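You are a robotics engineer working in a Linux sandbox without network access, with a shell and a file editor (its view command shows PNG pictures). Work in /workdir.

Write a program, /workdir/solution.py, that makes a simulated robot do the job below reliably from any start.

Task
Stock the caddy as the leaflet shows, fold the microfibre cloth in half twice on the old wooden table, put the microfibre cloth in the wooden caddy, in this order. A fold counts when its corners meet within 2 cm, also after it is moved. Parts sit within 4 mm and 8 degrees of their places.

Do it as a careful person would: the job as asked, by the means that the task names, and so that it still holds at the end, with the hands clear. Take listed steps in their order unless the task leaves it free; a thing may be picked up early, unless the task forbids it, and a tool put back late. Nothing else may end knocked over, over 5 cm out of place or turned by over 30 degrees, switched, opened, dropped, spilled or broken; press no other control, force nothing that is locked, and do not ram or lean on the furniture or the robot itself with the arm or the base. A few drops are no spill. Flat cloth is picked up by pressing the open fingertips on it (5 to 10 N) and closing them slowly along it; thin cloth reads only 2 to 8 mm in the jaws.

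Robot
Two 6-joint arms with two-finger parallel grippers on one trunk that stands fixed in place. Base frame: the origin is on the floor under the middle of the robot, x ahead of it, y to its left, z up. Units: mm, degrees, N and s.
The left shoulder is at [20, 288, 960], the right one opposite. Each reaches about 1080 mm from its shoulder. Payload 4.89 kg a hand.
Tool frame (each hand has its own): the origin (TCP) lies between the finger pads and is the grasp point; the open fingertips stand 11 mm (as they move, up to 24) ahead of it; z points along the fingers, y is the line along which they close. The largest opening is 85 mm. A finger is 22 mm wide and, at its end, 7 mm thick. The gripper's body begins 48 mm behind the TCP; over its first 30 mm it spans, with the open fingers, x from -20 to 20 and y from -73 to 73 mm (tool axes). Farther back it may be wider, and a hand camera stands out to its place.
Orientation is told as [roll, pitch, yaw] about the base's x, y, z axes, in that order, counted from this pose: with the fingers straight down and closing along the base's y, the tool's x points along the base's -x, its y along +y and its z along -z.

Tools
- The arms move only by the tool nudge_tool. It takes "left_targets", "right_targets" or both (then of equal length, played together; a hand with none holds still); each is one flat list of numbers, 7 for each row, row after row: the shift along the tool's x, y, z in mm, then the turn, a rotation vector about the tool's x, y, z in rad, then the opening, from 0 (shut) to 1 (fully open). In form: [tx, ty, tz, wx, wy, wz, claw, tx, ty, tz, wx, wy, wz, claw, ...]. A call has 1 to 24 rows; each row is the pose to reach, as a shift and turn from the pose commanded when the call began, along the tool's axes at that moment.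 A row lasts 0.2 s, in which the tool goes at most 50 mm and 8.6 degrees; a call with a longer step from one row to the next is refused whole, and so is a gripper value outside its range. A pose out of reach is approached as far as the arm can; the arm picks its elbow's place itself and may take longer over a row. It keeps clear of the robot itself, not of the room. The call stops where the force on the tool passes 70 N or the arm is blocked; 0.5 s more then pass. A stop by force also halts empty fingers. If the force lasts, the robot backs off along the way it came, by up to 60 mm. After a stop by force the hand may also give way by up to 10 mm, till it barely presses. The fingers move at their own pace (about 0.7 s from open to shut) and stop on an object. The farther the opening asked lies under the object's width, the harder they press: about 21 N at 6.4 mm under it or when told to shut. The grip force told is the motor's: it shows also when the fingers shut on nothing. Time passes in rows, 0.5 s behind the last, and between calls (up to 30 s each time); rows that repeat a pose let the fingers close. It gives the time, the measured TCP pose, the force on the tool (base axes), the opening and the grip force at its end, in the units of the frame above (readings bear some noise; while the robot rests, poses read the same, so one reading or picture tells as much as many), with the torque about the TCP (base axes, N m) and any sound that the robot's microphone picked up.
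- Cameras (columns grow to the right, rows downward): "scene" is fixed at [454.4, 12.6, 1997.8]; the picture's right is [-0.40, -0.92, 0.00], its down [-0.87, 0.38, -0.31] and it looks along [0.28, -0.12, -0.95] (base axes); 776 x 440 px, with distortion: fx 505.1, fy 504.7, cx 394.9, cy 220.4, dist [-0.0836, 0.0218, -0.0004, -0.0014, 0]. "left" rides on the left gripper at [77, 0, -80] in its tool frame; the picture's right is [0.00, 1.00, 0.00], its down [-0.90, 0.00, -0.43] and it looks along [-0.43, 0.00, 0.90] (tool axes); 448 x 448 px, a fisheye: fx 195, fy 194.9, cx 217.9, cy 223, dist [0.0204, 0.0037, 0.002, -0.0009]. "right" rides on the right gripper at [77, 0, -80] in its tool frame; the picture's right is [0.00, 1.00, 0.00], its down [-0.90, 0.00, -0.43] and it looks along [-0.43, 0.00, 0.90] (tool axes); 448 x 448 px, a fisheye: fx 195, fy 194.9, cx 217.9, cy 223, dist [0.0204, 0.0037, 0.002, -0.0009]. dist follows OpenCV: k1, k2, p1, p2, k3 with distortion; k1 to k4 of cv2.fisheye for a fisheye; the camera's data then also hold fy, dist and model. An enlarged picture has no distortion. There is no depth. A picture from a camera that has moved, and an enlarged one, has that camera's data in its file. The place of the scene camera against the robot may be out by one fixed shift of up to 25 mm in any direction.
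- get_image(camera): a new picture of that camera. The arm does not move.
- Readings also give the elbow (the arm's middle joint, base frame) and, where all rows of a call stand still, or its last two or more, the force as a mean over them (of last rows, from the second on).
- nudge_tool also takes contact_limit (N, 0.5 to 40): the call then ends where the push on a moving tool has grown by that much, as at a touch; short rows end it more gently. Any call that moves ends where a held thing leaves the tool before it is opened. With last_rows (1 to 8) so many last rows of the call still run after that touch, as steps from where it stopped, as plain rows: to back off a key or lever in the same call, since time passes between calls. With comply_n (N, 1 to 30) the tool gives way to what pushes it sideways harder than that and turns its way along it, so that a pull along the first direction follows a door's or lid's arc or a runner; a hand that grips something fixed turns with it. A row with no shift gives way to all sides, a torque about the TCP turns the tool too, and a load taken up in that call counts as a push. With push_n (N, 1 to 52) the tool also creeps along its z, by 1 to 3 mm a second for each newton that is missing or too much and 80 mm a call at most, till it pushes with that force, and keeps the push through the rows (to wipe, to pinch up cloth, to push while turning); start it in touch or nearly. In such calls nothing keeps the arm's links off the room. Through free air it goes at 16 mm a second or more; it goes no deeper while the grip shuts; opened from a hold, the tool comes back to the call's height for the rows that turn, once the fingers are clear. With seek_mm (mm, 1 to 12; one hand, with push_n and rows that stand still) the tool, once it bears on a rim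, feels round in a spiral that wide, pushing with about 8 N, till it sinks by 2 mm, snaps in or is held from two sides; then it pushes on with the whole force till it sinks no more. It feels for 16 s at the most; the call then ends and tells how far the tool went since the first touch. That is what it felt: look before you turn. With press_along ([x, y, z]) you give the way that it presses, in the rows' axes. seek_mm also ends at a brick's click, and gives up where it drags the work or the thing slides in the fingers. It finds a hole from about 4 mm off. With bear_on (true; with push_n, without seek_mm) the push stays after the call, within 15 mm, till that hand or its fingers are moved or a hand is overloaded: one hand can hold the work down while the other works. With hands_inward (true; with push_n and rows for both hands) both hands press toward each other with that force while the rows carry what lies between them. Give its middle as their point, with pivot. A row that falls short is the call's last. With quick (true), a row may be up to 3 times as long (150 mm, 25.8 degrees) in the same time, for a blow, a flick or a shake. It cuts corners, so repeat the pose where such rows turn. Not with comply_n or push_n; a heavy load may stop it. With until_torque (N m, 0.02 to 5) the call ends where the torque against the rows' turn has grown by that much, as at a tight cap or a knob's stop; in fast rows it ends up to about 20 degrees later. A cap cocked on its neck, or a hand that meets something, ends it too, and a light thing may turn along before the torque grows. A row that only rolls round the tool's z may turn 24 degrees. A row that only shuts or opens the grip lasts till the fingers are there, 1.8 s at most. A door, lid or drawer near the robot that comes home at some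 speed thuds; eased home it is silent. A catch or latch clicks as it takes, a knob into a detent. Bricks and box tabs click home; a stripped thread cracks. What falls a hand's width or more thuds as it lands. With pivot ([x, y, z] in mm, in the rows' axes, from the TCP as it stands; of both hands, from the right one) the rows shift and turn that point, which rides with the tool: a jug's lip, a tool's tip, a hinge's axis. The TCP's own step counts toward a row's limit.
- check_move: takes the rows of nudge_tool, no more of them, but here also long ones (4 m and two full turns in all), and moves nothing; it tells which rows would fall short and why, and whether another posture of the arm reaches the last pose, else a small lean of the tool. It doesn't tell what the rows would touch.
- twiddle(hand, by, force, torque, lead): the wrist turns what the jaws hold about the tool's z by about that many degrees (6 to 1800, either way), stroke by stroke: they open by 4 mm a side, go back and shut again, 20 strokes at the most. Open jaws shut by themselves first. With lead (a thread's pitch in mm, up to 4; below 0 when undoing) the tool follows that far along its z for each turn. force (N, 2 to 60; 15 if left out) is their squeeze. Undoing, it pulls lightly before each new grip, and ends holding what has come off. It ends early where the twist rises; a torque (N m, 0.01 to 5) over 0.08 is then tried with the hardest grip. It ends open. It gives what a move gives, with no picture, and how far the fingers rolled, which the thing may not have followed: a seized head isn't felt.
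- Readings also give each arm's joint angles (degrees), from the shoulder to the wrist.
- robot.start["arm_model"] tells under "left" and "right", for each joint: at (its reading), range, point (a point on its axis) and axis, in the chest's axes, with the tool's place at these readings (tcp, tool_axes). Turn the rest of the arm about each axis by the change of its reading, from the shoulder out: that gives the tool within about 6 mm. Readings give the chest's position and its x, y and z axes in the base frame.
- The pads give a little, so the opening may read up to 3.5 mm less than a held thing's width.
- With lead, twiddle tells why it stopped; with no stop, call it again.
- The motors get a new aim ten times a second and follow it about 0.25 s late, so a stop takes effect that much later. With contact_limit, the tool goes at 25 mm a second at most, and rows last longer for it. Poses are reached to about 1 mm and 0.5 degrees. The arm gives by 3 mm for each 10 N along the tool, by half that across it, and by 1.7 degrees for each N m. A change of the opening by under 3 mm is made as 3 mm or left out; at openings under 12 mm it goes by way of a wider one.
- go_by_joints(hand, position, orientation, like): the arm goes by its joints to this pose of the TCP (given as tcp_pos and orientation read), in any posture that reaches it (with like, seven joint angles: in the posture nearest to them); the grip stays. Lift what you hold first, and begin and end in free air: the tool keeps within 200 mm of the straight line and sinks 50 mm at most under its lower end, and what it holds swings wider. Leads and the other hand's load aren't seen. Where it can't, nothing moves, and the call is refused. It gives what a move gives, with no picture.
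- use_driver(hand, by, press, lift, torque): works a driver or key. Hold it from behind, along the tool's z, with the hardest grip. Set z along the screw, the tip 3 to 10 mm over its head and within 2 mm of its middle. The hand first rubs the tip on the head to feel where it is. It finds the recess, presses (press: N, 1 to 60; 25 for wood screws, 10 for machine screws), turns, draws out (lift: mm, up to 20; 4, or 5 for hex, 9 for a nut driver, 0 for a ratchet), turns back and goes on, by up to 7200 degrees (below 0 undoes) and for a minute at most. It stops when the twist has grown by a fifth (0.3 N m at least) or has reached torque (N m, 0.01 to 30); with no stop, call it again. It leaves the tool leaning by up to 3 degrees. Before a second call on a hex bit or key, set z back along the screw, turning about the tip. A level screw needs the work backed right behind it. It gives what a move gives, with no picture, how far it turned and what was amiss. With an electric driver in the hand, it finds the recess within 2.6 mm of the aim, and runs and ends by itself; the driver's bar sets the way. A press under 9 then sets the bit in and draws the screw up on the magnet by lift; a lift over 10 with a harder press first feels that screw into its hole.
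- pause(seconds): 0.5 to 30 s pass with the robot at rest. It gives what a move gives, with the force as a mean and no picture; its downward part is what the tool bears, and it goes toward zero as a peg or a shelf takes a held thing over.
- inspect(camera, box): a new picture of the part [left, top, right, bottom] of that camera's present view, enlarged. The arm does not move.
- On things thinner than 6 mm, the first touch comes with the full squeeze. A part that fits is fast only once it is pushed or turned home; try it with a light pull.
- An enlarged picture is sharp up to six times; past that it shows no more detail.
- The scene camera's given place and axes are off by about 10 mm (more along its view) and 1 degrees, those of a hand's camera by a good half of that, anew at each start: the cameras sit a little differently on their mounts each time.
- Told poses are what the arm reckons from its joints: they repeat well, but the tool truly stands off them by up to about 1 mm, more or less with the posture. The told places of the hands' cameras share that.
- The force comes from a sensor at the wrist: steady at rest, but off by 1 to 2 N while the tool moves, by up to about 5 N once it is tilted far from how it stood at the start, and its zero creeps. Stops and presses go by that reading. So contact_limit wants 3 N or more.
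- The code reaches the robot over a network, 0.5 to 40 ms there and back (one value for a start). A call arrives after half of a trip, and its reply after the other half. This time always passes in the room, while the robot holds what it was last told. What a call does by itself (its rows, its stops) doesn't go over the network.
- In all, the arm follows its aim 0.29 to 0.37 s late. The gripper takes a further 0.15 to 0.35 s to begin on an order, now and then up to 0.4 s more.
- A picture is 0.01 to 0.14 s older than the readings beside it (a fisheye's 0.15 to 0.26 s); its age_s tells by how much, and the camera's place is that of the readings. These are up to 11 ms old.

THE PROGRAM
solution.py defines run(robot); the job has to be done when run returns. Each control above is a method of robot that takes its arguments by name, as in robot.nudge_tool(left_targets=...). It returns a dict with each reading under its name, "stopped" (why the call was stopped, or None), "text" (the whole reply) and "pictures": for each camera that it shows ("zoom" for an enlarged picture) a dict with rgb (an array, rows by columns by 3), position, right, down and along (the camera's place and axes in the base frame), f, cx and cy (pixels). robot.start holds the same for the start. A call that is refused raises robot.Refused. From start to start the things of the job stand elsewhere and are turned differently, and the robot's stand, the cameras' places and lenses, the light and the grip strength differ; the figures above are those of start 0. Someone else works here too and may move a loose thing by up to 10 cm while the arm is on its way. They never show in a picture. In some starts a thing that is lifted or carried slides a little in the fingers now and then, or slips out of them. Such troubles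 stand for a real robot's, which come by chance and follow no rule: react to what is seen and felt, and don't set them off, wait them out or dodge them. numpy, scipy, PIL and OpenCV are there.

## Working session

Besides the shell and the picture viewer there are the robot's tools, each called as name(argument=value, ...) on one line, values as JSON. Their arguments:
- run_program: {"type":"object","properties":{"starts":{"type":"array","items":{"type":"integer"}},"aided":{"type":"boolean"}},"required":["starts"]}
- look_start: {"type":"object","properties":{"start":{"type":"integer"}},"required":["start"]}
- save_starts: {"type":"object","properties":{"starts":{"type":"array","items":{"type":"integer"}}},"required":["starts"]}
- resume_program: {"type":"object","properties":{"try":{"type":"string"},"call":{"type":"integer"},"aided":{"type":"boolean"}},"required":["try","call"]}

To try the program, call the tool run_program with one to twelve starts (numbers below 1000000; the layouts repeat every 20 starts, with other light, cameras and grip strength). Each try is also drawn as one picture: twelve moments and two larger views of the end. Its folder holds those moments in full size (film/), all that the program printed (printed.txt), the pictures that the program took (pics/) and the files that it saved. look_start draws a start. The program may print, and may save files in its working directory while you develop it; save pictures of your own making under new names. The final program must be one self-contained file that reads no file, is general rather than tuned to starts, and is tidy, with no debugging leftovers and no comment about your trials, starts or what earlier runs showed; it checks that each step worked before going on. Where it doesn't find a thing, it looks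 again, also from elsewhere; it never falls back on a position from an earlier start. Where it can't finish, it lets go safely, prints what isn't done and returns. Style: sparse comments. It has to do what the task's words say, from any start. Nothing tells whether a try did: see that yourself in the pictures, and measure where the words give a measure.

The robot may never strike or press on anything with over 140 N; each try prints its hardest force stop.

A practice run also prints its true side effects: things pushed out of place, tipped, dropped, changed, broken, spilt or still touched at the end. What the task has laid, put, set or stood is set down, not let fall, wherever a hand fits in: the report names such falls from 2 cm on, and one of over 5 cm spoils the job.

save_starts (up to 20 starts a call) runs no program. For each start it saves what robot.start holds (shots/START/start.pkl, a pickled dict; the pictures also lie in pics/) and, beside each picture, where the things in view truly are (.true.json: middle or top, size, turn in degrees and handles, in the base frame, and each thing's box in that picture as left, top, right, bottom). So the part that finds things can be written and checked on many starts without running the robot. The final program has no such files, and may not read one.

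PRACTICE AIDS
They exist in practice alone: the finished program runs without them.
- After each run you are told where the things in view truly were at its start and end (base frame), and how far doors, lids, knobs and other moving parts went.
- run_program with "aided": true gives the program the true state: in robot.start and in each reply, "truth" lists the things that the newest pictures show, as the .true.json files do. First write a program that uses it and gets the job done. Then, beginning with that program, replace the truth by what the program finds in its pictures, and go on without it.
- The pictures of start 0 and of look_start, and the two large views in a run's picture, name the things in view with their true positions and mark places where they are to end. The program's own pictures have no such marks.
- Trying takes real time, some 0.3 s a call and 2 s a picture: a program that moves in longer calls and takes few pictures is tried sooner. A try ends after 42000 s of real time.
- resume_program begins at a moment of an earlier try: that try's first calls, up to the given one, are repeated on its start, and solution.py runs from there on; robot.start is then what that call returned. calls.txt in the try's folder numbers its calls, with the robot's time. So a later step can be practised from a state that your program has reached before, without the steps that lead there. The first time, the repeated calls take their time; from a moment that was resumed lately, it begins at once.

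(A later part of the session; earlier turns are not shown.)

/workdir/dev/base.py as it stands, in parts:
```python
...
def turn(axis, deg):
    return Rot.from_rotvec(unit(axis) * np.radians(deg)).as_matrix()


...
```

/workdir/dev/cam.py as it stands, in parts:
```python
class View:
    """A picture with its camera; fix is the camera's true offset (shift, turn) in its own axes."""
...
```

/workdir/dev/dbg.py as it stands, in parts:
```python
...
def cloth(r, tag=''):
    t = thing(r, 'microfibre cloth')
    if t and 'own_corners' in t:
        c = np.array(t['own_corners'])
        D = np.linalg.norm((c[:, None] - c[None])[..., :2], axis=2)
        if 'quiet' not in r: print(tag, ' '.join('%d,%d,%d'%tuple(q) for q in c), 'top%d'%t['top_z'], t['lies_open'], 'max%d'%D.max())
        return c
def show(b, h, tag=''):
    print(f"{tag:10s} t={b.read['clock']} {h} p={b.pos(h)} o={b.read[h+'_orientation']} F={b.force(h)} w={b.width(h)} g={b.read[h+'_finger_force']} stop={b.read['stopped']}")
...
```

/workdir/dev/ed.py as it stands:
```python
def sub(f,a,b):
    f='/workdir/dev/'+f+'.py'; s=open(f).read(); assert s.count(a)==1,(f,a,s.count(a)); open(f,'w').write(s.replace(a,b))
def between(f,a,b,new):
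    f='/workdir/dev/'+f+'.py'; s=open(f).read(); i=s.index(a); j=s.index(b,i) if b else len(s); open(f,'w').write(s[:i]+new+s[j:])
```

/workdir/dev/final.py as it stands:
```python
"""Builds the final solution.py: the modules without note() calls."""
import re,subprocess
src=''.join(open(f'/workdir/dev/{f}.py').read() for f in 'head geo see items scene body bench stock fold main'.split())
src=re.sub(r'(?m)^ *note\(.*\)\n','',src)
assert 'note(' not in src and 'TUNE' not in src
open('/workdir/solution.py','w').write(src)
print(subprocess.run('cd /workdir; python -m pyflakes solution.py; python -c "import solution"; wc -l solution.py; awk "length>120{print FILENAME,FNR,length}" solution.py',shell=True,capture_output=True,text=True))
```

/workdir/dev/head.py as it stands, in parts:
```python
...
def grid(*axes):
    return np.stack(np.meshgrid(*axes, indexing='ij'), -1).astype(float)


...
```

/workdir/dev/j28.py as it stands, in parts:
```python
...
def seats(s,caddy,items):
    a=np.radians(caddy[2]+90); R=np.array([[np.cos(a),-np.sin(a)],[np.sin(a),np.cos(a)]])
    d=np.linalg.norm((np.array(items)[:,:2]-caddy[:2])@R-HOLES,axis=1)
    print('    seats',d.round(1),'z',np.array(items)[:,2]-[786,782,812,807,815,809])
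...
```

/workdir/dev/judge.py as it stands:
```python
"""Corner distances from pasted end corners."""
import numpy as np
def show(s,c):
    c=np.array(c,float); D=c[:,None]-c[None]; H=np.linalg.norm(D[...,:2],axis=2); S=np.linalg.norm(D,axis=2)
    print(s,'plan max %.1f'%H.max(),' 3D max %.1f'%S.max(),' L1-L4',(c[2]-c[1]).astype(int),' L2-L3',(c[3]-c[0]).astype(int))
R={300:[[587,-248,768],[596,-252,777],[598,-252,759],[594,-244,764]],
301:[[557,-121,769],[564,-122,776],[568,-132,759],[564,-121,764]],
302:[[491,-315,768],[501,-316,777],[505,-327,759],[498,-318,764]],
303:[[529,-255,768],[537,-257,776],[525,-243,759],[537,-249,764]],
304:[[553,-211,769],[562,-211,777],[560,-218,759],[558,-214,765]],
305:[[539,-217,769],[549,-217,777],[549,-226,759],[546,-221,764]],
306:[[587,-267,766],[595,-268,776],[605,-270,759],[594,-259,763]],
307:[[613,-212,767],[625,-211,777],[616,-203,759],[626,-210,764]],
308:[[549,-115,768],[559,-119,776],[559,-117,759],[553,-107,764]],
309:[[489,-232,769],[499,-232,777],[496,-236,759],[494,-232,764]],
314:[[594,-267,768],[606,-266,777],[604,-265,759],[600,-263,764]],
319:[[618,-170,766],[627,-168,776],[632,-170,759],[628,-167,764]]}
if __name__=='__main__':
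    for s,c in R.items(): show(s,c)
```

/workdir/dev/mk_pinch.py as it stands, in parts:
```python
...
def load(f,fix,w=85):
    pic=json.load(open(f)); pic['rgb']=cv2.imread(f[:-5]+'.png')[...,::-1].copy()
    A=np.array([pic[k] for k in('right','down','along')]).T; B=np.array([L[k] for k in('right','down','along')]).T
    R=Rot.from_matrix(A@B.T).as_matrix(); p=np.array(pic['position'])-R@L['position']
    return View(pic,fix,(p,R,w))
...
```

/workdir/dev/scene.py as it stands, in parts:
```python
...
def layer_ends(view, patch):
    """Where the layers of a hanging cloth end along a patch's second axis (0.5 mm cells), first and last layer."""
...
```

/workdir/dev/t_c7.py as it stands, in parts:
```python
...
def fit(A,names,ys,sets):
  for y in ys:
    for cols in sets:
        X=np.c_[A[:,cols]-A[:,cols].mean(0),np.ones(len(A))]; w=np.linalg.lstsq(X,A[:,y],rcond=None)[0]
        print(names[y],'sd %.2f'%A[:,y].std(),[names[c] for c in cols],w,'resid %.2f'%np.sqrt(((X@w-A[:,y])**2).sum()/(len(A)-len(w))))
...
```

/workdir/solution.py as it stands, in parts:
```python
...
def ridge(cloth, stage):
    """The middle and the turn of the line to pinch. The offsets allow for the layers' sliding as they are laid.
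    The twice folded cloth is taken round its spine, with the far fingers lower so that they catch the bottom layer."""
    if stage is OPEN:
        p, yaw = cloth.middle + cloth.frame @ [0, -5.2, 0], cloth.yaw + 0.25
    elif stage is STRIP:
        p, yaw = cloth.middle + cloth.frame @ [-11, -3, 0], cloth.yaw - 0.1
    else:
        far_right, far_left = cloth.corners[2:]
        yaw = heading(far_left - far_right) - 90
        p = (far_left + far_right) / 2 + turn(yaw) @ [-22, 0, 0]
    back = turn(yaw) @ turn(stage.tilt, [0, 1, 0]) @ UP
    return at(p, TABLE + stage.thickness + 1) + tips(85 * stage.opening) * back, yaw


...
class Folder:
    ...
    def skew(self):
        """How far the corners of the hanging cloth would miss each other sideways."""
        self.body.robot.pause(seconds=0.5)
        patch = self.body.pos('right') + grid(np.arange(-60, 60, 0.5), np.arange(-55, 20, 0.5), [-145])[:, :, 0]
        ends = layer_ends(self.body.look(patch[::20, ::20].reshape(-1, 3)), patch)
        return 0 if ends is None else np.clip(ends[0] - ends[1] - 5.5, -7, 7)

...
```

```bash
cd /workdir && cat > dev/j84.py <<'E'
import numpy as np
exec(open('/workdir/dev/j28.py').read().split("\nR={")[0])
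R={764:([690,-135,-87],[[813,-186,786],[810,-71,782],[767,-131,812],[762,-208,807],[828,-127,815],[755,-56,809]],[[555,-217,768],[567,-219,777],[563,-214,759],[561,-214,764]]),
765:([678,-143,-90],[[799,-201,786],[801,-84,782],[753,-143,812],[748,-218,807],[816,-142,815],[747,-68,809]],[[541,-224,768],[553,-225,777],[552,-219,759],[550,-220,764]]),
766:([722,-184,-87],[[846,-236,786],[841,-120,782],[799,-180,812],[794,-257,807],[859,-177,815],[788,-105,809]],[[585,-264,768],[598,-262,777],[597,-256,759],[593,-258,764]]),
767:([748,-131,-89],[[870,-187,786],[868,-70,782],[825,-129,812],[818,-206,807],[885,-127,815],[815,-54,809]],[[611,-211,766],[623,-208,776],[626,-208,759],[623,-213,764]]),
768:([688,-43,-90],[[807,-101,786],[811,15,782],[764,-43,812],[757,-119,807],[826,-42,815],[757,32,809]],[[553,-123,767],[567,-118,776],[568,-119,759],[563,-127,764]]),
769:([632,-158,-90],[[752,-216,786],[755,-100,782],[709,-158,812],[701,-234,807],[770,-158,815],[701,-82,809]],[[490,-230,767],[503,-232,777],[504,-227,759],[501,-230,764]]),
770:([647,-142,-94],[[763,-207,786],[773,-92,782],[723,-147,812],[711,-222,807],[785,-149,815],[721,-70,809]],[[505,-202,768],[518,-201,777],[517,-199,759],[513,-202,764]]),
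771:([634,-137,-91],[[752,-198,786],[757,-82,782],[711,-138,812],[701,-215,807],[772,-140,815],[705,-62,809]],[[492,-211,766],[507,-212,777],[506,-208,759],[503,-209,764]]),
779:([762,-96,-91],[[881,-157,786],[886,-42,782],[838,-98,812],[828,-175,807],[900,-99,815],[832,-21,809]],[[620,-164,768],[631,-164,777],[627,-158,759],[628,-163,764]]),
780:([730,-178,-90],[[850,-237,786],[853,-121,782],[806,-178,812],[799,-255,807],[867,-178,815],[800,-103,809]],[[592,-247,768],[602,-249,777],[605,-251,759],[597,-244,763]]),
782:([630,-246,-91],[[749,-305,786],[752,-191,782],[707,-247,812],[697,-324,807],[767,-248,815],[700,-173,809]],[[489,-314,767],[504,-314,777],[502,-307,759],[498,-311,764]]),
783:([668,-184,-92],[[786,-246,786],[792,-131,782],[743,-187,812],[733,-263,807],[805,-188,815],[739,-111,809]],[[525,-248,767],[538,-248,776],[539,-241,759],[534,-245,764]])}
for s,(c,i,k) in R.items(): show(s,k); seats(s,np.array(c,float),i)
E
cat > dev/pairs.py <<'E'
import sys,io,contextlib,numpy as np
sys.path.insert(0,'/workdir/bak'); from solution_081 import turn
np.set_printoptions(precision=1,suppress=True,linewidth=170); K=[]
for n in sys.argv[1:]:
    g={}
    with contextlib.redirect_stdout(io.StringIO()): exec(open(f'/workdir/dev/j{n}.py').read(),g)
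    K+=[(np.array(k,float)-[c[0],c[1],0])@turn(c[2]+90) for c,i,k in g['R'].values()]
K=np.array(K)
for a in range(4):
    for b in range(a+1,4):
        d=K[:,a]-K[:,b]; print(a,b,'mean',d.mean(0),'sd',d.std(0),'plan',np.sort(np.linalg.norm(d[:,:2],axis=1))[-3:],'3D',np.sort(np.linalg.norm(d,axis=1))[-3:])
print('nearest corner to near wall',K[:,:,0].min()+154,'side',K[:,:,1].min()+97)
E
python dev/j84.py | cut -c1-150; python dev/pairs.py 84
```

```text
764 plan max 12.2  3D max 19.1  L1-L4 [ -4   5 -18]  L2-L3 [ 6  3 -4]
    seats [0.7 1.2 1.1 1.1 0.3 0.5] z [0 0 0 0 0 0]
765 plan max 12.1  3D max 19.0  L1-L4 [ -1   6 -18]  L2-L3 [ 9  4 -4]
    seats [1.  1.4 1.  1.4 0.  1. ] z [0 0 0 0 0 0]
766 plan max 14.4  3D max 19.0  L1-L4 [ -1   6 -18]  L2-L3 [ 8  6 -4]
    seats [1.2 0.4 1.1 1.1 1.4 1.2] z [0 0 0 0 0 0]
767 plan max 15.3  3D max 17.3  L1-L4 [  3   0 -17]  L2-L3 [12 -2 -2]
    seats [1.  1.3 1.2 0.4 1.1 0.7] z [0 0 0 0 0 0]
768 plan max 15.5  3D max 17.5  L1-L4 [  1  -1 -17]  L2-L3 [10 -4 -3]
    seats [1. 1. 0. 0. 0. 1.] z [0 0 0 0 0 0]
769 plan max 14.3  3D max 18.7  L1-L4 [  1   5 -18]  L2-L3 [11  0 -3]
    seats [0. 1. 1. 0. 1. 0.] z [0 0 0 0 0 0]
770 plan max 13.0  3D max 18.1  L1-L4 [ -1   2 -18]  L2-L3 [ 8  0 -4]
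    seats [1.3 0.7 0.4 0.8 1.7 1. ] z [0 0 0 0 0 0]
771 plan max 15.0  3D max 18.6  L1-L4 [ -1   4 -18]  L2-L3 [11  2 -2]
    seats [1.3 0.9 1.1 1.  1.6 0.7] z [0 0 0 0 0 0]
779 plan max 11.0  3D max 19.4  L1-L4 [ -4   6 -18]  L2-L3 [ 8  1 -4]
    seats [0.9 2.1 0.7 2.5 1.6 0.4] z [0 0 0 0 0 0]
780 plan max 13.6  3D max 18.4  L1-L4 [  3  -2 -18]  L2-L3 [ 5  3 -5]
    seats [1.  1.4 0.  1.  1.4 1.4] z [0 0 0 0 0 0]
782 plan max 15.0  3D max 19.4  L1-L4 [ -2   7 -18]  L2-L3 [ 9  3 -3]
    seats [1.1 1.3 1.1 1.  1.2 1.8] z [0 0 0 0 0 0]
783 plan max 15.7  3D max 18.4  L1-L4 [  1   7 -17]  L2-L3 [ 9  3 -3]
    seats [0.2 0.7 1.  1.5 1.  0.8] z [0 0 0 0 0 0]
0 1 mean [-12.7  -0.3  -9.4] sd [1.4 2.1 0.6] plan [14.9 15.  15. ] 3D [17.4 18.  18.6]
0 2 mean [-12.3  -4.    8.3] sd [2.4 3.  0.7] plan [15.3 15.5 15.7] 3D [17.  17.5 17.6]
0 3 mean [-8.8 -1.6  3.4] sd [1.9 2.6 0.9] plan [11.  11.2 12.2] 3D [11.4 11.4 12.3]
1 2 mean [ 0.4 -3.8 17.8] sd [2.2 3.1 0.4] plan [7.1 7.2 7.3] 3D [19.1 19.4 19.4]
1 3 mean [ 3.9 -1.3 12.8] sd [1.6 4.2 0.6] plan [7.1 7.8 9.8] 3D [15.2 15.5 15.7]
2 3 mean [ 3.5  2.4 -4.9] sd [2.1 3.5 0.3] plan [ 6.4  9.4 10.6] 3D [ 8.1 10.7 11.4]
nearest corner to near wall 12.0 side 13.0
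```

```bash
cd /workdir && cat > dev/t_c21.py <<'E'
exec(open('/workdir/dev/mk_pinch.py').read().split("def job")[0])
import io,contextlib
rows=[];ims=[]
for n in sys.argv[1:]:
    g={}
    with contextlib.redirect_stdout(io.StringIO()): exec(open(f'/workdir/dev/j{n}.py').read(),g)
    for s,(c,i,k) in g['R'].items():
        k=np.array(k,float)@turn(c[2]+90)
        f=sorted(glob.glob(f'/workdir/runs/0{n}_start{s}/pics/*zoom*.json'))[-1]
        d=json.load(open(f)); d['rgb']=cv2.imread(f[:-5]+'.png')[...,::-1]; v=View(d,np.zeros(6))
        patch=v.eye+[0,77,-80]+grid(np.arange(-60,60,.5),np.arange(-55,20,.5),[-145])[:,:,0]
        e=layer_ends(v,patch); rows.append([s,np.nan if e is None else e[0]-e[1],*(k[2]-k[1])[:2],(k[0]-k[1])[1],(k[3]-k[2])[1]])
A=np.array(rows); print(A[np.argsort(A[:,1])]); A=A[~np.isnan(A[:,1])]; print(A.mean(0)); fit(A,'s e X Y y01 y32'.split(),(2,3),([1],))
E
python dev/t_c21.py 84
```

```text
[[769.    -4.5    1.     5.     2.    -3.  ]
 [782.    -3.5   -2.12   6.96  -0.26  -4.07]
 [766.    -2.    -0.68   6.04  -1.32  -1.79]
 [767.     0.5    3.    -0.05  -2.79  -4.95]
 [779.     1.    -4.1    5.93  -0.19  -4.98]
 [783.     1.     0.76   7.03  -0.45  -4.17]
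 [771.     1.5   -1.07   3.98   0.74  -1.05]
 [770.     1.5   -1.14   1.93  -1.9   -3.27]
 [765.     2.    -1.     6.     1.    -1.  ]
 [768.     4.     1.    -1.    -5.    -8.  ]
 [764.     5.    -3.73   5.2    2.63   0.1 ]
 [780.     9.     3.    -2.     2.     7.  ]]
[772.     1.29  -0.42   3.75  -0.3   -2.43]
X sd 2.19 ['e'] [ 0.11 -0.42] resid 2.36
Y sd 3.07 ['e'] [-0.53  3.75] resid 2.67
```

```bash
cd /workdir && cat > /tmp/e.py <<'E'
exec(open('/workdir/dev/ed.py').read())
sub('fold',"[0, -5.2, 0], cloth.yaw + 0.25","[0, -5, 0], cloth.yaw + 0.4")
sub('fold',"cloth.yaw - 0.1","cloth.yaw + 0.4")
sub('fold',"ends[1] - 5.5","ends[1] - 6.5")
E
python /tmp/e.py; python dev/final.py >/dev/null; python dev/lint.py; awk 'length>120' solution.py; cp solution.py bak/solution_085.py
```

```text
unused def run
```

run_program(starts=[772,773,774,775,776,777,778,781,784,786,799,802])

```text
start 772: the program ran to its end; ended at 463 s after 202 calls; force stops 0; side effects: none; picture: runs/085_start772/film.png
truly, at the start (base frame, mm): wooden caddy middle [648.0, -145.0, 765.0], turned -90.0 degrees; orange screw jar middle [537.0, -318.0, 780.0], turned -95.0 degrees; green grease tub middle [591.0, -390.0, 776.0], turned 84.0 degrees; blue cleaner can middle [769.0, -321.0, 806.0], turned -95.0 degrees; yellow oil bottle middle [852.0, -385.0, 801.0], turned 54.0 degrees; small black torch middle [915.0, -261.0, 809.0], turned 33.0 degrees; red round brush middle [648.0, -358.0, 803.0], turned -96.0 degrees; microfibre cloth middle [662.0, 219.0, 753.0], its own corners [[458.0, 340.0, 754.0], [541.0, 27.0, 753.0], [854.0, 102.0, 754.0], [772.0, 415.0, 753.0]], 100% lying open; old wooden table top [840.0, 200.0, 750.0], turned -90.0 degrees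; wooden caddy top [593.0, -145.0, 756.0], turned -90.0 degrees
truly, at the end (base frame, mm): wooden caddy middle [648.0, -145.0, 765.0], turned -90.0 degrees; orange screw jar middle [769.0, -203.0, 786.0], turned -95.0 degrees; green grease tub middle [770.0, -88.0, 782.0], turned 86.0 degrees; blue cleaner can middle [725.0, -145.0, 812.0], turned -103.0 degrees; yellow oil bottle middle [716.0, -221.0, 807.0], turned 92.0 degrees; small black torch middle [785.0, -145.0, 815.0], turned 30.0 degrees; red round brush middle [717.0, -70.0, 809.0], turned -171.0 degrees; microfibre cloth middle [596.0, -137.0, 768.0], its own corners [[507.0, -212.0, 768.0], [517.0, -213.0, 777.0], [520.0, -216.0, 759.0], [512.0, -208.0, 763.0]], 27% lying open; old wooden table top [840.0, 200.0, 750.0], turned -90.0 degrees; wooden caddy top [593.0, -145.0, 756.0], turned -90.0 degrees; vice jaw middle [440.0, 680.0, 820.0], slid to 0.0 (shut 0.0, open 80.0); vice screw bar middle [365.0, 680.0, 796.0], turned to 0.0 degrees (shut 0.0, open 200.0); leaflet middle [995.0, 37.0, 883.0], turned -85.0 degrees; tumbler middle [750.0, 550.0, 796.0], turned -90.0 degrees
truly, parts that move: vice jaw slides from 0 (shut) to 80 (open) mm: 0 at the start, 0 to 0 on the way, 0 at the end; vice screw bar turns from 0 (shut) to 200 (open) degrees: 0 at the start, 0 to 0 on the way, 0 at the end
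Done: the caddy is stocked, and the cloth lies in it, folded twice.

start 773: the program ran to its end; ended at 467 s after 205 calls; force stops 0; side effects: none; picture: runs/085_start773/film.png
truly, at the start (base frame, mm): wooden caddy middle [654.0, -130.0, 765.0], turned -90.0 degrees; orange screw jar middle [509.0, -343.0, 780.0], turned 2.0 degrees; green grease tub middle [760.0, -347.0, 776.0], turned 58.0 degrees; blue cleaner can middle [664.0, -294.0, 806.0], turned 161.0 degrees; yellow oil bottle middle [577.0, -340.0, 801.0], turned -41.0 degrees; small black torch middle [908.0, -299.0, 809.0], turned -162.0 degrees; red round brush middle [679.0, -383.0, 803.0], turned -102.0 degrees; microfibre cloth middle [670.0, 184.0, 753.0], its own corners [[496.0, 345.0, 754.0], [510.0, 22.0, 753.0], [833.0, 29.0, 754.0], [819.0, 352.0, 753.0]], 100% lying open; old wooden table top [840.0, 200.0, 750.0], turned -90.0 degrees; wooden caddy top [600.0, -130.0, 756.0], turned -90.0 degrees
truly, at the end (base frame, mm): wooden caddy middle [654.0, -130.0, 765.0], turned -90.0 degrees; orange screw jar middle [774.0, -186.0, 786.0], turned 2.0 degrees; green grease tub middle [775.0, -70.0, 782.0], turned 58.0 degrees; blue cleaner can middle [731.0, -129.0, 812.0], turned -176.0 degrees; yellow oil bottle middle [723.0, -205.0, 807.0], turned -86.0 degrees; small black torch middle [791.0, -128.0, 815.0], turned -162.0 degrees; red round brush middle [723.0, -53.0, 809.0], turned -177.0 degrees; microfibre cloth middle [602.0, -123.0, 768.0], its own corners [[517.0, -203.0, 769.0], [531.0, -202.0, 777.0], [524.0, -202.0, 759.0], [523.0, -200.0, 764.0]], 27% lying open; old wooden table top [840.0, 200.0, 750.0], turned -90.0 degrees; wooden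 caddy top [600.0, -130.0, 756.0], turned -90.0 degrees; vice jaw middle [440.0, 680.0, 820.0], slid to 0.0 (shut 0.0, open 80.0); vice screw bar middle [365.0, 680.0, 796.0], turned to 0.0 degrees (shut 0.0, open 200.0); tumbler middle [750.0, 550.0, 796.0], turned -90.0 degrees
truly, parts that move: vice jaw slides from 0 (shut) to 80 (open) mm: 0 at the start, 0 to 0 on the way, 0 at the end; vice screw bar turns from 0 (shut) to 200 (open) degrees: 0 at the start, 0 to 0 on the way, 0 at the end
Done: the caddy is stocked, and the cloth lies in it, folded twice.

start 774: the program ran to its end; ended at 467 s after 202 calls; force stops 0; side effects: none; picture: runs/085_start774/film.png
truly, at the start (base frame, mm): wooden caddy middle [731.0, -183.0, 765.0], turned -88.0 degrees; orange screw jar middle [677.0, -357.0, 780.0], turned 96.0 degrees; green grease tub middle [588.0, -339.0, 776.0], turned -100.0 degrees; blue cleaner can middle [584.0, -440.0, 806.0], turned -61.0 degrees; yellow oil bottle middle [835.0, -401.0, 801.0], turned -178.0 degrees; small black torch middle [1026.0, -310.0, 809.0], turned 103.0 degrees; red round brush middle [744.0, -370.0, 803.0], turned -79.0 degrees; microfibre cloth middle [796.0, 116.0, 753.0], its own corners [[600.0, 249.0, 754.0], [663.0, -68.0, 753.0], [981.0, -12.0, 754.0], [918.0, 305.0, 753.0]], 100% lying open; old wooden table top [940.0, 150.0, 750.0], turned -90.0 degrees; wooden caddy top [677.0, -185.0, 756.0], turned -88.0 degrees
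truly, at the end (base frame, mm): wooden caddy middle [731.0, -183.0, 765.0], turned -88.0 degrees; orange screw jar middle [855.0, -235.0, 786.0], turned 95.0 degrees; green grease tub middle [851.0, -120.0, 782.0], turned -101.0 degrees; blue cleaner can middle [807.0, -180.0, 812.0], turned -61.0 degrees; yellow oil bottle middle [804.0, -256.0, 807.0], turned 174.0 degrees; small black torch middle [869.0, -175.0, 815.0], turned 104.0 degrees; red round brush middle [798.0, -104.0, 809.0], turned -146.0 degrees; microfibre cloth middle [676.0, -179.0, 768.0], its own corners [[590.0, -257.0, 768.0], [601.0, -256.0, 777.0], [602.0, -259.0, 759.0], [594.0, -252.0, 763.0]], 27% lying open; old wooden table top [940.0, 150.0, 750.0], turned -90.0 degrees; wooden caddy top [677.0, -185.0, 756.0], turned -88.0 degrees; vice jaw middle [540.0, 630.0, 820.0], slid to 0.0 (shut 0.0, open 80.0); vice screw bar middle [465.0, 630.0, 796.0], turned to 0.0 degrees (shut 0.0, open 200.0)
truly, parts that move: vice jaw slides from 0 (shut) to 80 (open) mm: 0 at the start, 0 to 0 on the way, 0 at the end; vice screw bar turns from 0 (shut) to 200 (open) degrees: 0 at the start, 0 to 0 on the way, 0 at the end
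Done: the caddy is stocked, and the cloth lies in it, folded twice.

start 775: the program ran to its end; ended at 460 s after 205 calls; force stops 0; side effects: none; picture: runs/085_start775/film.png
truly, at the start (base frame, mm): wooden caddy middle [641.0, -94.0, 765.0], turned -90.0 degrees; orange screw jar middle [717.0, -315.0, 780.0], turned -166.0 degrees; green grease tub middle [551.0, -256.0, 776.0], turned -145.0 degrees; blue cleaner can middle [724.0, -241.0, 806.0], turned -87.0 degrees; yellow oil bottle middle [836.0, -147.0, 801.0], turned -111.0 degrees; small black torch middle [908.0, -272.0, 809.0], turned 143.0 degrees; red round brush middle [641.0, -284.0, 803.0], turned -82.0 degrees; microfibre cloth middle [658.0, 258.0, 753.0], its own corners [[447.0, 364.0, 754.0], [550.0, 58.0, 753.0], [858.0, 155.0, 754.0], [755.0, 462.0, 753.0]], 100% lying open; old wooden table top [840.0, 250.0, 750.0], turned -90.0 degrees; wooden caddy top [587.0, -94.0, 756.0], turned -90.0 degrees
truly, at the end (base frame, mm): wooden caddy middle [641.0, -94.0, 765.0], turned -90.0 degrees; orange screw jar middle [761.0, -151.0, 786.0], turned -143.0 degrees; green grease tub middle [763.0, -35.0, 782.0], turned -145.0 degrees; blue cleaner can middle [717.0, -94.0, 812.0], turned -87.0 degrees; yellow oil bottle middle [711.0, -170.0, 807.0], turned 138.0 degrees; small black torch middle [779.0, -93.0, 815.0], turned 144.0 degrees; red round brush middle [710.0, -18.0, 809.0], turned -157.0 degrees; microfibre cloth middle [587.0, -87.0, 768.0], its own corners [[504.0, -167.0, 769.0], [515.0, -170.0, 777.0], [510.0, -165.0, 759.0], [508.0, -164.0, 764.0]], 27% lying open; old wooden table top [840.0, 250.0, 750.0], turned -90.0 degrees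; wooden caddy top [587.0, -94.0, 756.0], turned -90.0 degrees; vice jaw middle [440.0, 730.0, 820.0], slid to 0.0 (shut 0.0, open 80.0); vice screw bar middle [365.0, 730.0, 796.0], turned to 0.0 degrees (shut 0.0, open 200.0)
truly, parts that move: vice jaw slides from 0 (shut) to 80 (open) mm: 0 at the start, 0 to 0 on the way, 0 at the end; vice screw bar turns from 0 (shut) to 200 (open) degrees: 0 at the start, 0 to 0 on the way, 0 at the end
Done: the caddy is stocked, and the cloth lies in it, folded twice.

start 776: the program ran to its end; ended at 462 s after 201 calls; force stops 0; side effects: none; picture: runs/085_start776/film.png
truly, at the start (base frame, mm): wooden caddy middle [661.0, -150.0, 765.0], turned -94.0 degrees; orange screw jar middle [581.0, -357.0, 780.0], turned 7.0 degrees; green grease tub middle [903.0, -285.0, 776.0], turned -139.0 degrees; blue cleaner can middle [691.0, -308.0, 806.0], turned -76.0 degrees; yellow oil bottle middle [719.0, -369.0, 801.0], turned 156.0 degrees; small black torch middle [779.0, -333.0, 809.0], turned 12.0 degrees; red round brush middle [584.0, -294.0, 803.0], turned -80.0 degrees; microfibre cloth middle [663.0, 172.0, 753.0], its own corners [[496.0, 340.0, 754.0], [497.0, 16.0, 753.0], [820.0, 11.0, 754.0], [819.0, 335.0, 753.0]], 100% lying open; old wooden table top [840.0, 200.0, 750.0], turned -90.0 degrees; wooden caddy top [607.0, -146.0, 756.0], turned -94.0 degrees
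truly, at the end (base frame, mm): wooden caddy middle [661.0, -150.0, 765.0], turned -94.0 degrees; orange screw jar middle [777.0, -215.0, 786.0], turned 3.0 degrees; green grease tub middle [787.0, -100.0, 782.0], turned -139.0 degrees; blue cleaner can middle [737.0, -156.0, 812.0], turned -61.0 degrees; yellow oil bottle middle [725.0, -231.0, 807.0], turned 118.0 degrees; small black torch middle [798.0, -158.0, 815.0], turned 11.0 degrees; red round brush middle [735.0, -78.0, 809.0], turned -150.0 degrees; microfibre cloth middle [611.0, -138.0, 768.0], its own corners [[519.0, -209.0, 768.0], [529.0, -212.0, 777.0], [529.0, -210.0, 759.0], [525.0, -206.0, 764.0]], 27% lying open; old wooden table top [840.0, 200.0, 750.0], turned -90.0 degrees; wooden caddy top [607.0, -146.0, 756.0], turned -94.0 degrees; vice jaw middle [440.0, 680.0, 820.0], slid to 0.0 (shut 0.0, open 80.0); vice screw bar middle [365.0, 680.0, 796.0], turned to 0.0 degrees (shut 0.0, open 200.0); tumbler middle [750.0, 550.0, 796.0], turned -90.0 degrees
truly, parts that move: vice jaw slides from 0 (shut) to 80 (open) mm: 0 at the start, 0 to 0 on the way, 0 at the end; vice screw bar turns from 0 (shut) to 200 (open) degrees: 0 at the start, 0 to 0 on the way, 0 at the end
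Done: the caddy is stocked, and the cloth lies in it, folded twice.

start 777: the program ran to its end; ended at 478 s after 206 calls; force stops 0; side effects: none; picture: runs/085_start777/film.png
truly, at the start (base frame, mm): wooden caddy middle [696.0, -102.0, 765.0], turned -90.0 degrees; orange screw jar middle [554.0, -321.0, 780.0], turned 178.0 degrees; green grease tub middle [634.0, -286.0, 776.0], turned -100.0 degrees; blue cleaner can middle [1018.0, -168.0, 806.0], turned 13.0 degrees; yellow oil bottle middle [787.0, -295.0, 801.0], turned 60.0 degrees; small black torch middle [860.0, -284.0, 809.0], turned -162.0 degrees; red round brush middle [735.0, -269.0, 803.0], turned -85.0 degrees; microfibre cloth middle [752.0, 223.0, 753.0], its own corners [[584.0, 390.0, 754.0], [587.0, 66.0, 753.0], [910.0, 63.0, 753.0], [907.0, 386.0, 753.0]], 100% lying open; old wooden table top [890.0, 250.0, 750.0], turned -90.0 degrees; wooden caddy top [641.0, -102.0, 756.0], turned -90.0 degrees
truly, at the end (base frame, mm): wooden caddy middle [696.0, -102.0, 765.0], turned -90.0 degrees; orange screw jar middle [816.0, -159.0, 786.0], turned 177.0 degrees; green grease tub middle [818.0, -44.0, 782.0], turned -101.0 degrees; blue cleaner can middle [772.0, -103.0, 812.0], turned 36.0 degrees; yellow oil bottle middle [764.0, -178.0, 807.0], turned 90.0 degrees; small black torch middle [833.0, -102.0, 815.0], turned -163.0 degrees; red round brush middle [765.0, -26.0, 809.0], turned -160.0 degrees; microfibre cloth middle [641.0, -96.0, 768.0], its own corners [[556.0, -173.0, 768.0], [566.0, -176.0, 777.0], [568.0, -177.0, 759.0], [560.0, -169.0, 763.0]], 27% lying open; old wooden table top [890.0, 250.0, 750.0], turned -90.0 degrees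; wooden caddy top [641.0, -102.0, 756.0], turned -90.0 degrees; vice jaw middle [490.0, 730.0, 820.0], slid to 0.0 (shut 0.0, open 80.0); vice screw bar middle [415.0, 730.0, 796.0], turned to 0.0 degrees (shut 0.0, open 200.0); leaflet middle [1023.0, 98.0, 883.0], turned -93.0 degrees
truly, parts that move: vice jaw slides from 0 (shut) to 80 (open) mm: 0 at the start, 0 to 0 on the way, 0 at the end; vice screw bar turns from 0 (shut) to 200 (open) degrees: 0 at the start, 0 to 0 on the way, 0 at the end
Done: the caddy is stocked, and the cloth lies in it, folded twice.

start 778: the program ran to its end; ended at 490 s after 214 calls; force stops 0; side effects: none; picture: runs/085_start778/film.png
truly, at the start (base frame, mm): wooden caddy middle [766.0, -142.0, 765.0], turned -88.0 degrees; orange screw jar middle [538.0, -321.0, 780.0], turned -173.0 degrees; green grease tub middle [761.0, -297.0, 776.0], turned 175.0 degrees; blue cleaner can middle [684.0, -302.0, 806.0], turned -44.0 degrees; yellow oil bottle middle [833.0, -322.0, 801.0], turned 116.0 degrees; small black torch middle [552.0, -220.0, 809.0], turned 62.0 degrees; red round brush middle [649.0, -360.0, 803.0], turned -91.0 degrees; microfibre cloth middle [731.0, 149.0, 753.0], its own corners [[551.0, 303.0, 754.0], [577.0, -19.0, 753.0], [900.0, 0.0, 754.0], [874.0, 323.0, 753.0]], 100% lying open; old wooden table top [890.0, 200.0, 750.0], turned -90.0 degrees; wooden caddy top [711.0, -144.0, 756.0], turned -88.0 degrees
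truly, at the end (base frame, mm): wooden caddy middle [766.0, -142.0, 765.0], turned -88.0 degrees; orange screw jar middle [888.0, -196.0, 786.0], turned -172.0 degrees; green grease tub middle [886.0, -81.0, 782.0], turned 122.0 degrees; blue cleaner can middle [842.0, -139.0, 812.0], turned -44.0 degrees; yellow oil bottle middle [838.0, -216.0, 807.0], turned -117.0 degrees; small black torch middle [903.0, -136.0, 815.0], turned 55.0 degrees; red round brush middle [832.0, -64.0, 809.0], turned -159.0 degrees; microfibre cloth middle [715.0, -140.0, 768.0], its own corners [[629.0, -221.0, 767.0], [641.0, -219.0, 777.0], [641.0, -217.0, 759.0], [639.0, -223.0, 764.0]], 27% lying open; old wooden table top [890.0, 200.0, 750.0], turned -90.0 degrees; wooden caddy top [711.0, -144.0, 756.0], turned -88.0 degrees; vice jaw middle [490.0, 680.0, 820.0], slid to 0.0 (shut 0.0, open 80.0); vice screw bar middle [415.0, 680.0, 796.0], turned to 0.0 degrees (shut 0.0, open 200.0); leaflet middle [1091.0, 32.0, 883.0], turned -97.0 degrees
truly, parts that move: vice jaw slides from 0 (shut) to 80 (open) mm: 0 at the start, 0 to 0 on the way, 0 at the end; vice screw bar turns from 0 (shut) to 200 (open) degrees: 0 at the start, 0 to 0 on the way, 0 at the end
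Done: the caddy is stocked, and the cloth lies in it, folded twice.

start 781: the program ran to its end; ended at 456 s after 201 calls; force stops 0; side effects: none; picture: runs/085_start781/film.png
truly, at the start (base frame, mm): wooden caddy middle [698.0, -45.0, 765.0], turned -90.0 degrees; orange screw jar middle [534.0, -260.0, 780.0], turned -48.0 degrees; green grease tub middle [734.0, -195.0, 776.0], turned 138.0 degrees; blue cleaner can middle [920.0, -193.0, 806.0], turned 117.0 degrees; yellow oil bottle middle [842.0, -247.0, 801.0], turned -49.0 degrees; small black torch middle [916.0, -115.0, 809.0], turned 91.0 degrees; red round brush middle [605.0, -225.0, 803.0], turned -70.0 degrees; microfibre cloth middle [760.0, 253.0, 753.0], its own corners [[575.0, 400.0, 754.0], [613.0, 79.0, 753.0], [934.0, 111.0, 754.0], [896.0, 432.0, 753.0]], 100% lying open; old wooden table top [890.0, 300.0, 750.0], turned -90.0 degrees; wooden caddy top [643.0, -45.0, 756.0], turned -90.0 degrees; tumbler middle [800.0, 650.0, 796.0], turned -90.0 degrees
truly, at the end (base frame, mm): wooden caddy middle [698.0, -45.0, 765.0], turned -90.0 degrees; orange screw jar middle [818.0, -102.0, 786.0], turned -48.0 degrees; green grease tub middle [820.0, 13.0, 782.0], turned 139.0 degrees; blue cleaner can middle [773.0, -44.0, 812.0], turned 132.0 degrees; yellow oil bottle middle [767.0, -121.0, 807.0], turned -86.0 degrees; small black torch middle [836.0, -45.0, 815.0], turned 84.0 degrees; red round brush middle [768.0, 31.0, 809.0], turned -138.0 degrees; microfibre cloth middle [644.0, -41.0, 768.0], its own corners [[558.0, -119.0, 769.0], [570.0, -118.0, 777.0], [565.0, -118.0, 759.0], [563.0, -118.0, 764.0]], 26% lying open; old wooden table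 top [890.0, 300.0, 750.0], turned -90.0 degrees; wooden caddy top [643.0, -45.0, 756.0], turned -90.0 degrees; vice jaw middle [490.0, 780.0, 820.0], slid to 0.0 (shut 0.0, open 80.0); vice screw bar middle [415.0, 780.0, 796.0], turned to 0.0 degrees (shut 0.0, open 200.0)
truly, parts that move: vice jaw slides from 0 (shut) to 80 (open) mm: 0 at the start, 0 to 0 on the way, 0 at the end; vice screw bar turns from 0 (shut) to 200 (open) degrees: 0 at the start, 0 to 0 on the way, 0 at the end
Done: the caddy is stocked, and the cloth lies in it, folded twice.

start 784: the program ran to its end; ended at 472 s after 208 calls; force stops 0; side effects: none; picture: runs/085_start784/film.png
truly, at the start (base frame, mm): wooden caddy middle [690.0, -135.0, 765.0], turned -87.0 degrees; orange screw jar middle [495.0, -327.0, 780.0], turned 145.0 degrees; green grease tub middle [587.0, -296.0, 776.0], turned -70.0 degrees; blue cleaner can middle [974.0, -211.0, 806.0], turned -67.0 degrees; yellow oil bottle middle [783.0, -374.0, 801.0], turned -39.0 degrees; small black torch middle [867.0, -293.0, 809.0], turned 1.0 degrees; red round brush middle [705.0, -288.0, 803.0], turned -92.0 degrees; microfibre cloth middle [668.0, 205.0, 753.0], its own corners [[465.0, 327.0, 754.0], [546.0, 14.0, 753.0], [860.0, 87.0, 754.0], [779.0, 401.0, 753.0]], 100% lying open; old wooden table top [840.0, 200.0, 750.0], turned -90.0 degrees; wooden caddy top [636.0, -138.0, 756.0], turned -87.0 degrees
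truly, at the end (base frame, mm): wooden caddy middle [690.0, -135.0, 765.0], turned -87.0 degrees; orange screw jar middle [814.0, -187.0, 786.0], turned 145.0 degrees; green grease tub middle [810.0, -71.0, 782.0], turned -70.0 degrees; blue cleaner can middle [767.0, -131.0, 812.0], turned -59.0 degrees; yellow oil bottle middle [764.0, -208.0, 807.0], turned -76.0 degrees; small black torch middle [827.0, -127.0, 815.0], turned 1.0 degrees; red round brush middle [755.0, -56.0, 809.0], turned -167.0 degrees; microfibre cloth middle [639.0, -131.0, 768.0], its own corners [[561.0, -216.0, 768.0], [571.0, -217.0, 777.0], [573.0, -219.0, 759.0], [566.0, -214.0, 763.0]], 27% lying open; old wooden table top [840.0, 200.0, 750.0], turned -90.0 degrees; wooden caddy top [636.0, -138.0, 756.0], turned -87.0 degrees; vice jaw middle [440.0, 680.0, 820.0], slid to 0.0 (shut 0.0, open 80.0); vice screw bar middle [365.0, 680.0, 796.0], turned to 0.0 degrees (shut 0.0, open 200.0); tumbler middle [750.0, 550.0, 796.0], turned -90.0 degrees
truly, parts that move: vice jaw slides from 0 (shut) to 80 (open) mm: 0 at the start, 0 to 0 on the way, 0 at the end; vice screw bar turns from 0 (shut) to 200 (open) degrees: 0 at the start, 0 to 0 on the way, 0 at the end
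Done: the caddy is stocked, and the cloth lies in it, folded twice.

start 786: the program ran to its end; ended at 441 s after 205 calls; force stops 0; side effects: none; picture: runs/085_start786/film.png
truly, at the start (base frame, mm): wooden caddy middle [722.0, -184.0, 765.0], turned -87.0 degrees; orange screw jar middle [534.0, -348.0, 780.0], turned 60.0 degrees; green grease tub middle [743.0, -342.0, 776.0], turned -72.0 degrees; blue cleaner can middle [561.0, -428.0, 806.0], turned -101.0 degrees; yellow oil bottle middle [938.0, -328.0, 801.0], turned 58.0 degrees; small black torch middle [796.0, -416.0, 809.0], turned -5.0 degrees; red round brush middle [677.0, -394.0, 803.0], turned -95.0 degrees; microfibre cloth middle [721.0, 116.0, 753.0], its own corners [[570.0, 298.0, 754.0], [543.0, -24.0, 753.0], [863.0, -59.0, 754.0], [892.0, 263.0, 753.0]], 100% lying open; old wooden table top [890.0, 150.0, 750.0], turned -90.0 degrees; wooden caddy top [668.0, -186.0, 756.0], turned -87.0 degrees
truly, at the end (base frame, mm): wooden caddy middle [722.0, -184.0, 765.0], turned -87.0 degrees; orange screw jar middle [845.0, -236.0, 786.0], turned 59.0 degrees; green grease tub middle [842.0, -121.0, 782.0], turned -72.0 degrees; blue cleaner can middle [798.0, -180.0, 812.0], turned -107.0 degrees; yellow oil bottle middle [795.0, -257.0, 807.0], turned 103.0 degrees; small black torch middle [859.0, -177.0, 815.0], turned -5.0 degrees; red round brush middle [787.0, -105.0, 809.0], turned -171.0 degrees; microfibre cloth middle [669.0, -182.0, 768.0], its own corners [[588.0, -265.0, 769.0], [598.0, -263.0, 777.0], [598.0, -264.0, 759.0], [594.0, -263.0, 764.0]], 26% lying open; old wooden table top [890.0, 150.0, 750.0], turned -90.0 degrees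; wooden caddy top [668.0, -186.0, 756.0], turned -87.0 degrees; vice jaw middle [490.0, 630.0, 820.0], slid to 0.0 (shut 0.0, open 80.0); vice screw bar middle [415.0, 630.0, 796.0], turned to 0.0 degrees (shut 0.0, open 200.0); leaflet middle [1054.0, -38.0, 883.0], turned -92.0 degrees
truly, parts that move: vice jaw slides from 0 (shut) to 80 (open) mm: 0 at the start, 0 to 0 on the way, 0 at the end; vice screw bar turns from 0 (shut) to 200 (open) degrees: 0 at the start, 0 to 0 on the way, 0 at the end
Done: the caddy is stocked, and the cloth lies in it, folded twice.

start 799: the program ran to its end; ended at 501 s after 213 calls; force stops 0; side effects: none; picture: runs/085_start799/film.png
truly, at the start (base frame, mm): wooden caddy middle [762.0, -96.0, 765.0], turned -91.0 degrees; orange screw jar middle [629.0, -278.0, 780.0], turned -50.0 degrees; green grease tub middle [830.0, -306.0, 776.0], turned -79.0 degrees; blue cleaner can middle [987.0, -277.0, 806.0], turned 95.0 degrees; yellow oil bottle middle [896.0, -319.0, 801.0], turned -89.0 degrees; small black torch middle [913.0, -247.0, 809.0], turned -14.0 degrees; red round brush middle [756.0, -322.0, 803.0], turned -90.0 degrees; microfibre cloth middle [772.0, 272.0, 753.0], its own corners [[642.0, 469.0, 754.0], [579.0, 152.0, 753.0], [895.0, 83.0, 754.0], [958.0, 400.0, 753.0]], 100% lying open; old wooden table top [940.0, 250.0, 750.0], turned -90.0 degrees; wooden caddy top [707.0, -95.0, 756.0], turned -91.0 degrees
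truly, at the end (base frame, mm): wooden caddy middle [762.0, -96.0, 765.0], turned -91.0 degrees; orange screw jar middle [881.0, -156.0, 786.0], turned -65.0 degrees; green grease tub middle [886.0, -41.0, 782.0], turned -79.0 degrees; blue cleaner can middle [839.0, -99.0, 812.0], turned 96.0 degrees; yellow oil bottle middle [829.0, -174.0, 807.0], turned -172.0 degrees; small black torch middle [899.0, -99.0, 815.0], turned -29.0 degrees; red round brush middle [833.0, -22.0, 809.0], turned -157.0 degrees; microfibre cloth middle [709.0, -92.0, 768.0], its own corners [[618.0, -165.0, 768.0], [630.0, -163.0, 777.0], [630.0, -167.0, 759.0], [624.0, -166.0, 764.0]], 27% lying open; old wooden table top [940.0, 250.0, 750.0], turned -90.0 degrees; wooden caddy top [707.0, -95.0, 756.0], turned -91.0 degrees; vice jaw middle [540.0, 730.0, 820.0], slid to 0.0 (shut 0.0, open 80.0); vice screw bar middle [465.0, 730.0, 796.0], turned to 0.0 degrees (shut 0.0, open 200.0); leaflet middle [1104.0, 36.0, 883.0], turned -76.0 degrees
truly, parts that move: vice jaw slides from 0 (shut) to 80 (open) mm: 0 at the start, 0 to 0 on the way, 0 at the end; vice screw bar turns from 0 (shut) to 200 (open) degrees: 0 at the start, 0 to 0 on the way, 0 at the end
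Done: the caddy is stocked, and the cloth lies in it, folded twice.

start 802: the program ran to its end; ended at 477 s after 207 calls; force stops 0; side effects: none; picture: runs/085_start802/film.png
truly, at the start (base frame, mm): wooden caddy middle [631.0, -246.0, 765.0], turned -91.0 degrees; orange screw jar middle [488.0, -464.0, 780.0], turned 3.0 degrees; green grease tub middle [612.0, -403.0, 776.0], turned -90.0 degrees; blue cleaner can middle [855.0, -442.0, 806.0], turned 109.0 degrees; yellow oil bottle middle [487.0, -388.0, 801.0], turned 18.0 degrees; small black torch middle [702.0, -410.0, 809.0], turned 39.0 degrees; red round brush middle [553.0, -385.0, 803.0], turned -89.0 degrees; microfibre cloth middle [661.0, 97.0, 753.0], its own corners [[479.0, 248.0, 754.0], [510.0, -73.0, 753.0], [832.0, -49.0, 754.0], [801.0, 273.0, 753.0]], 100% lying open; old wooden table top [840.0, 100.0, 750.0], turned -90.0 degrees; wooden caddy top [576.0, -245.0, 756.0], turned -91.0 degrees
truly, at the end (base frame, mm): wooden caddy middle [631.0, -246.0, 765.0], turned -91.0 degrees; orange screw jar middle [749.0, -306.0, 786.0], turned -4.0 degrees; green grease tub middle [754.0, -191.0, 782.0], turned -89.0 degrees; blue cleaner can middle [707.0, -248.0, 812.0], turned 109.0 degrees; yellow oil bottle middle [698.0, -324.0, 807.0], turned -87.0 degrees; small black torch middle [768.0, -248.0, 815.0], turned 39.0 degrees; red round brush middle [701.0, -172.0, 809.0], turned 173.0 degrees; microfibre cloth middle [583.0, -236.0, 768.0], its own corners [[491.0, -313.0, 767.0], [504.0, -313.0, 777.0], [506.0, -308.0, 759.0], [501.0, -310.0, 764.0]], 26% lying open; old wooden table top [840.0, 100.0, 750.0], turned -90.0 degrees; wooden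 caddy top [576.0, -245.0, 756.0], turned -91.0 degrees; vice jaw middle [440.0, 580.0, 820.0], slid to 0.0 (shut 0.0, open 80.0); vice screw bar middle [365.0, 580.0, 796.0], turned to 0.0 degrees (shut 0.0, open 200.0); leaflet middle [1005.0, -156.0, 883.0], turned -101.0 degrees
truly, parts that move: vice jaw slides from 0 (shut) to 80 (open) mm: 0 at the start, 0 to 0 on the way, 0 at the end; vice screw bar turns from 0 (shut) to 200 (open) degrees: 0 at the start, 0 to 0 on the way, 0 at the end
Done: the caddy is stocked, and the cloth lies in it, folded twice.
```

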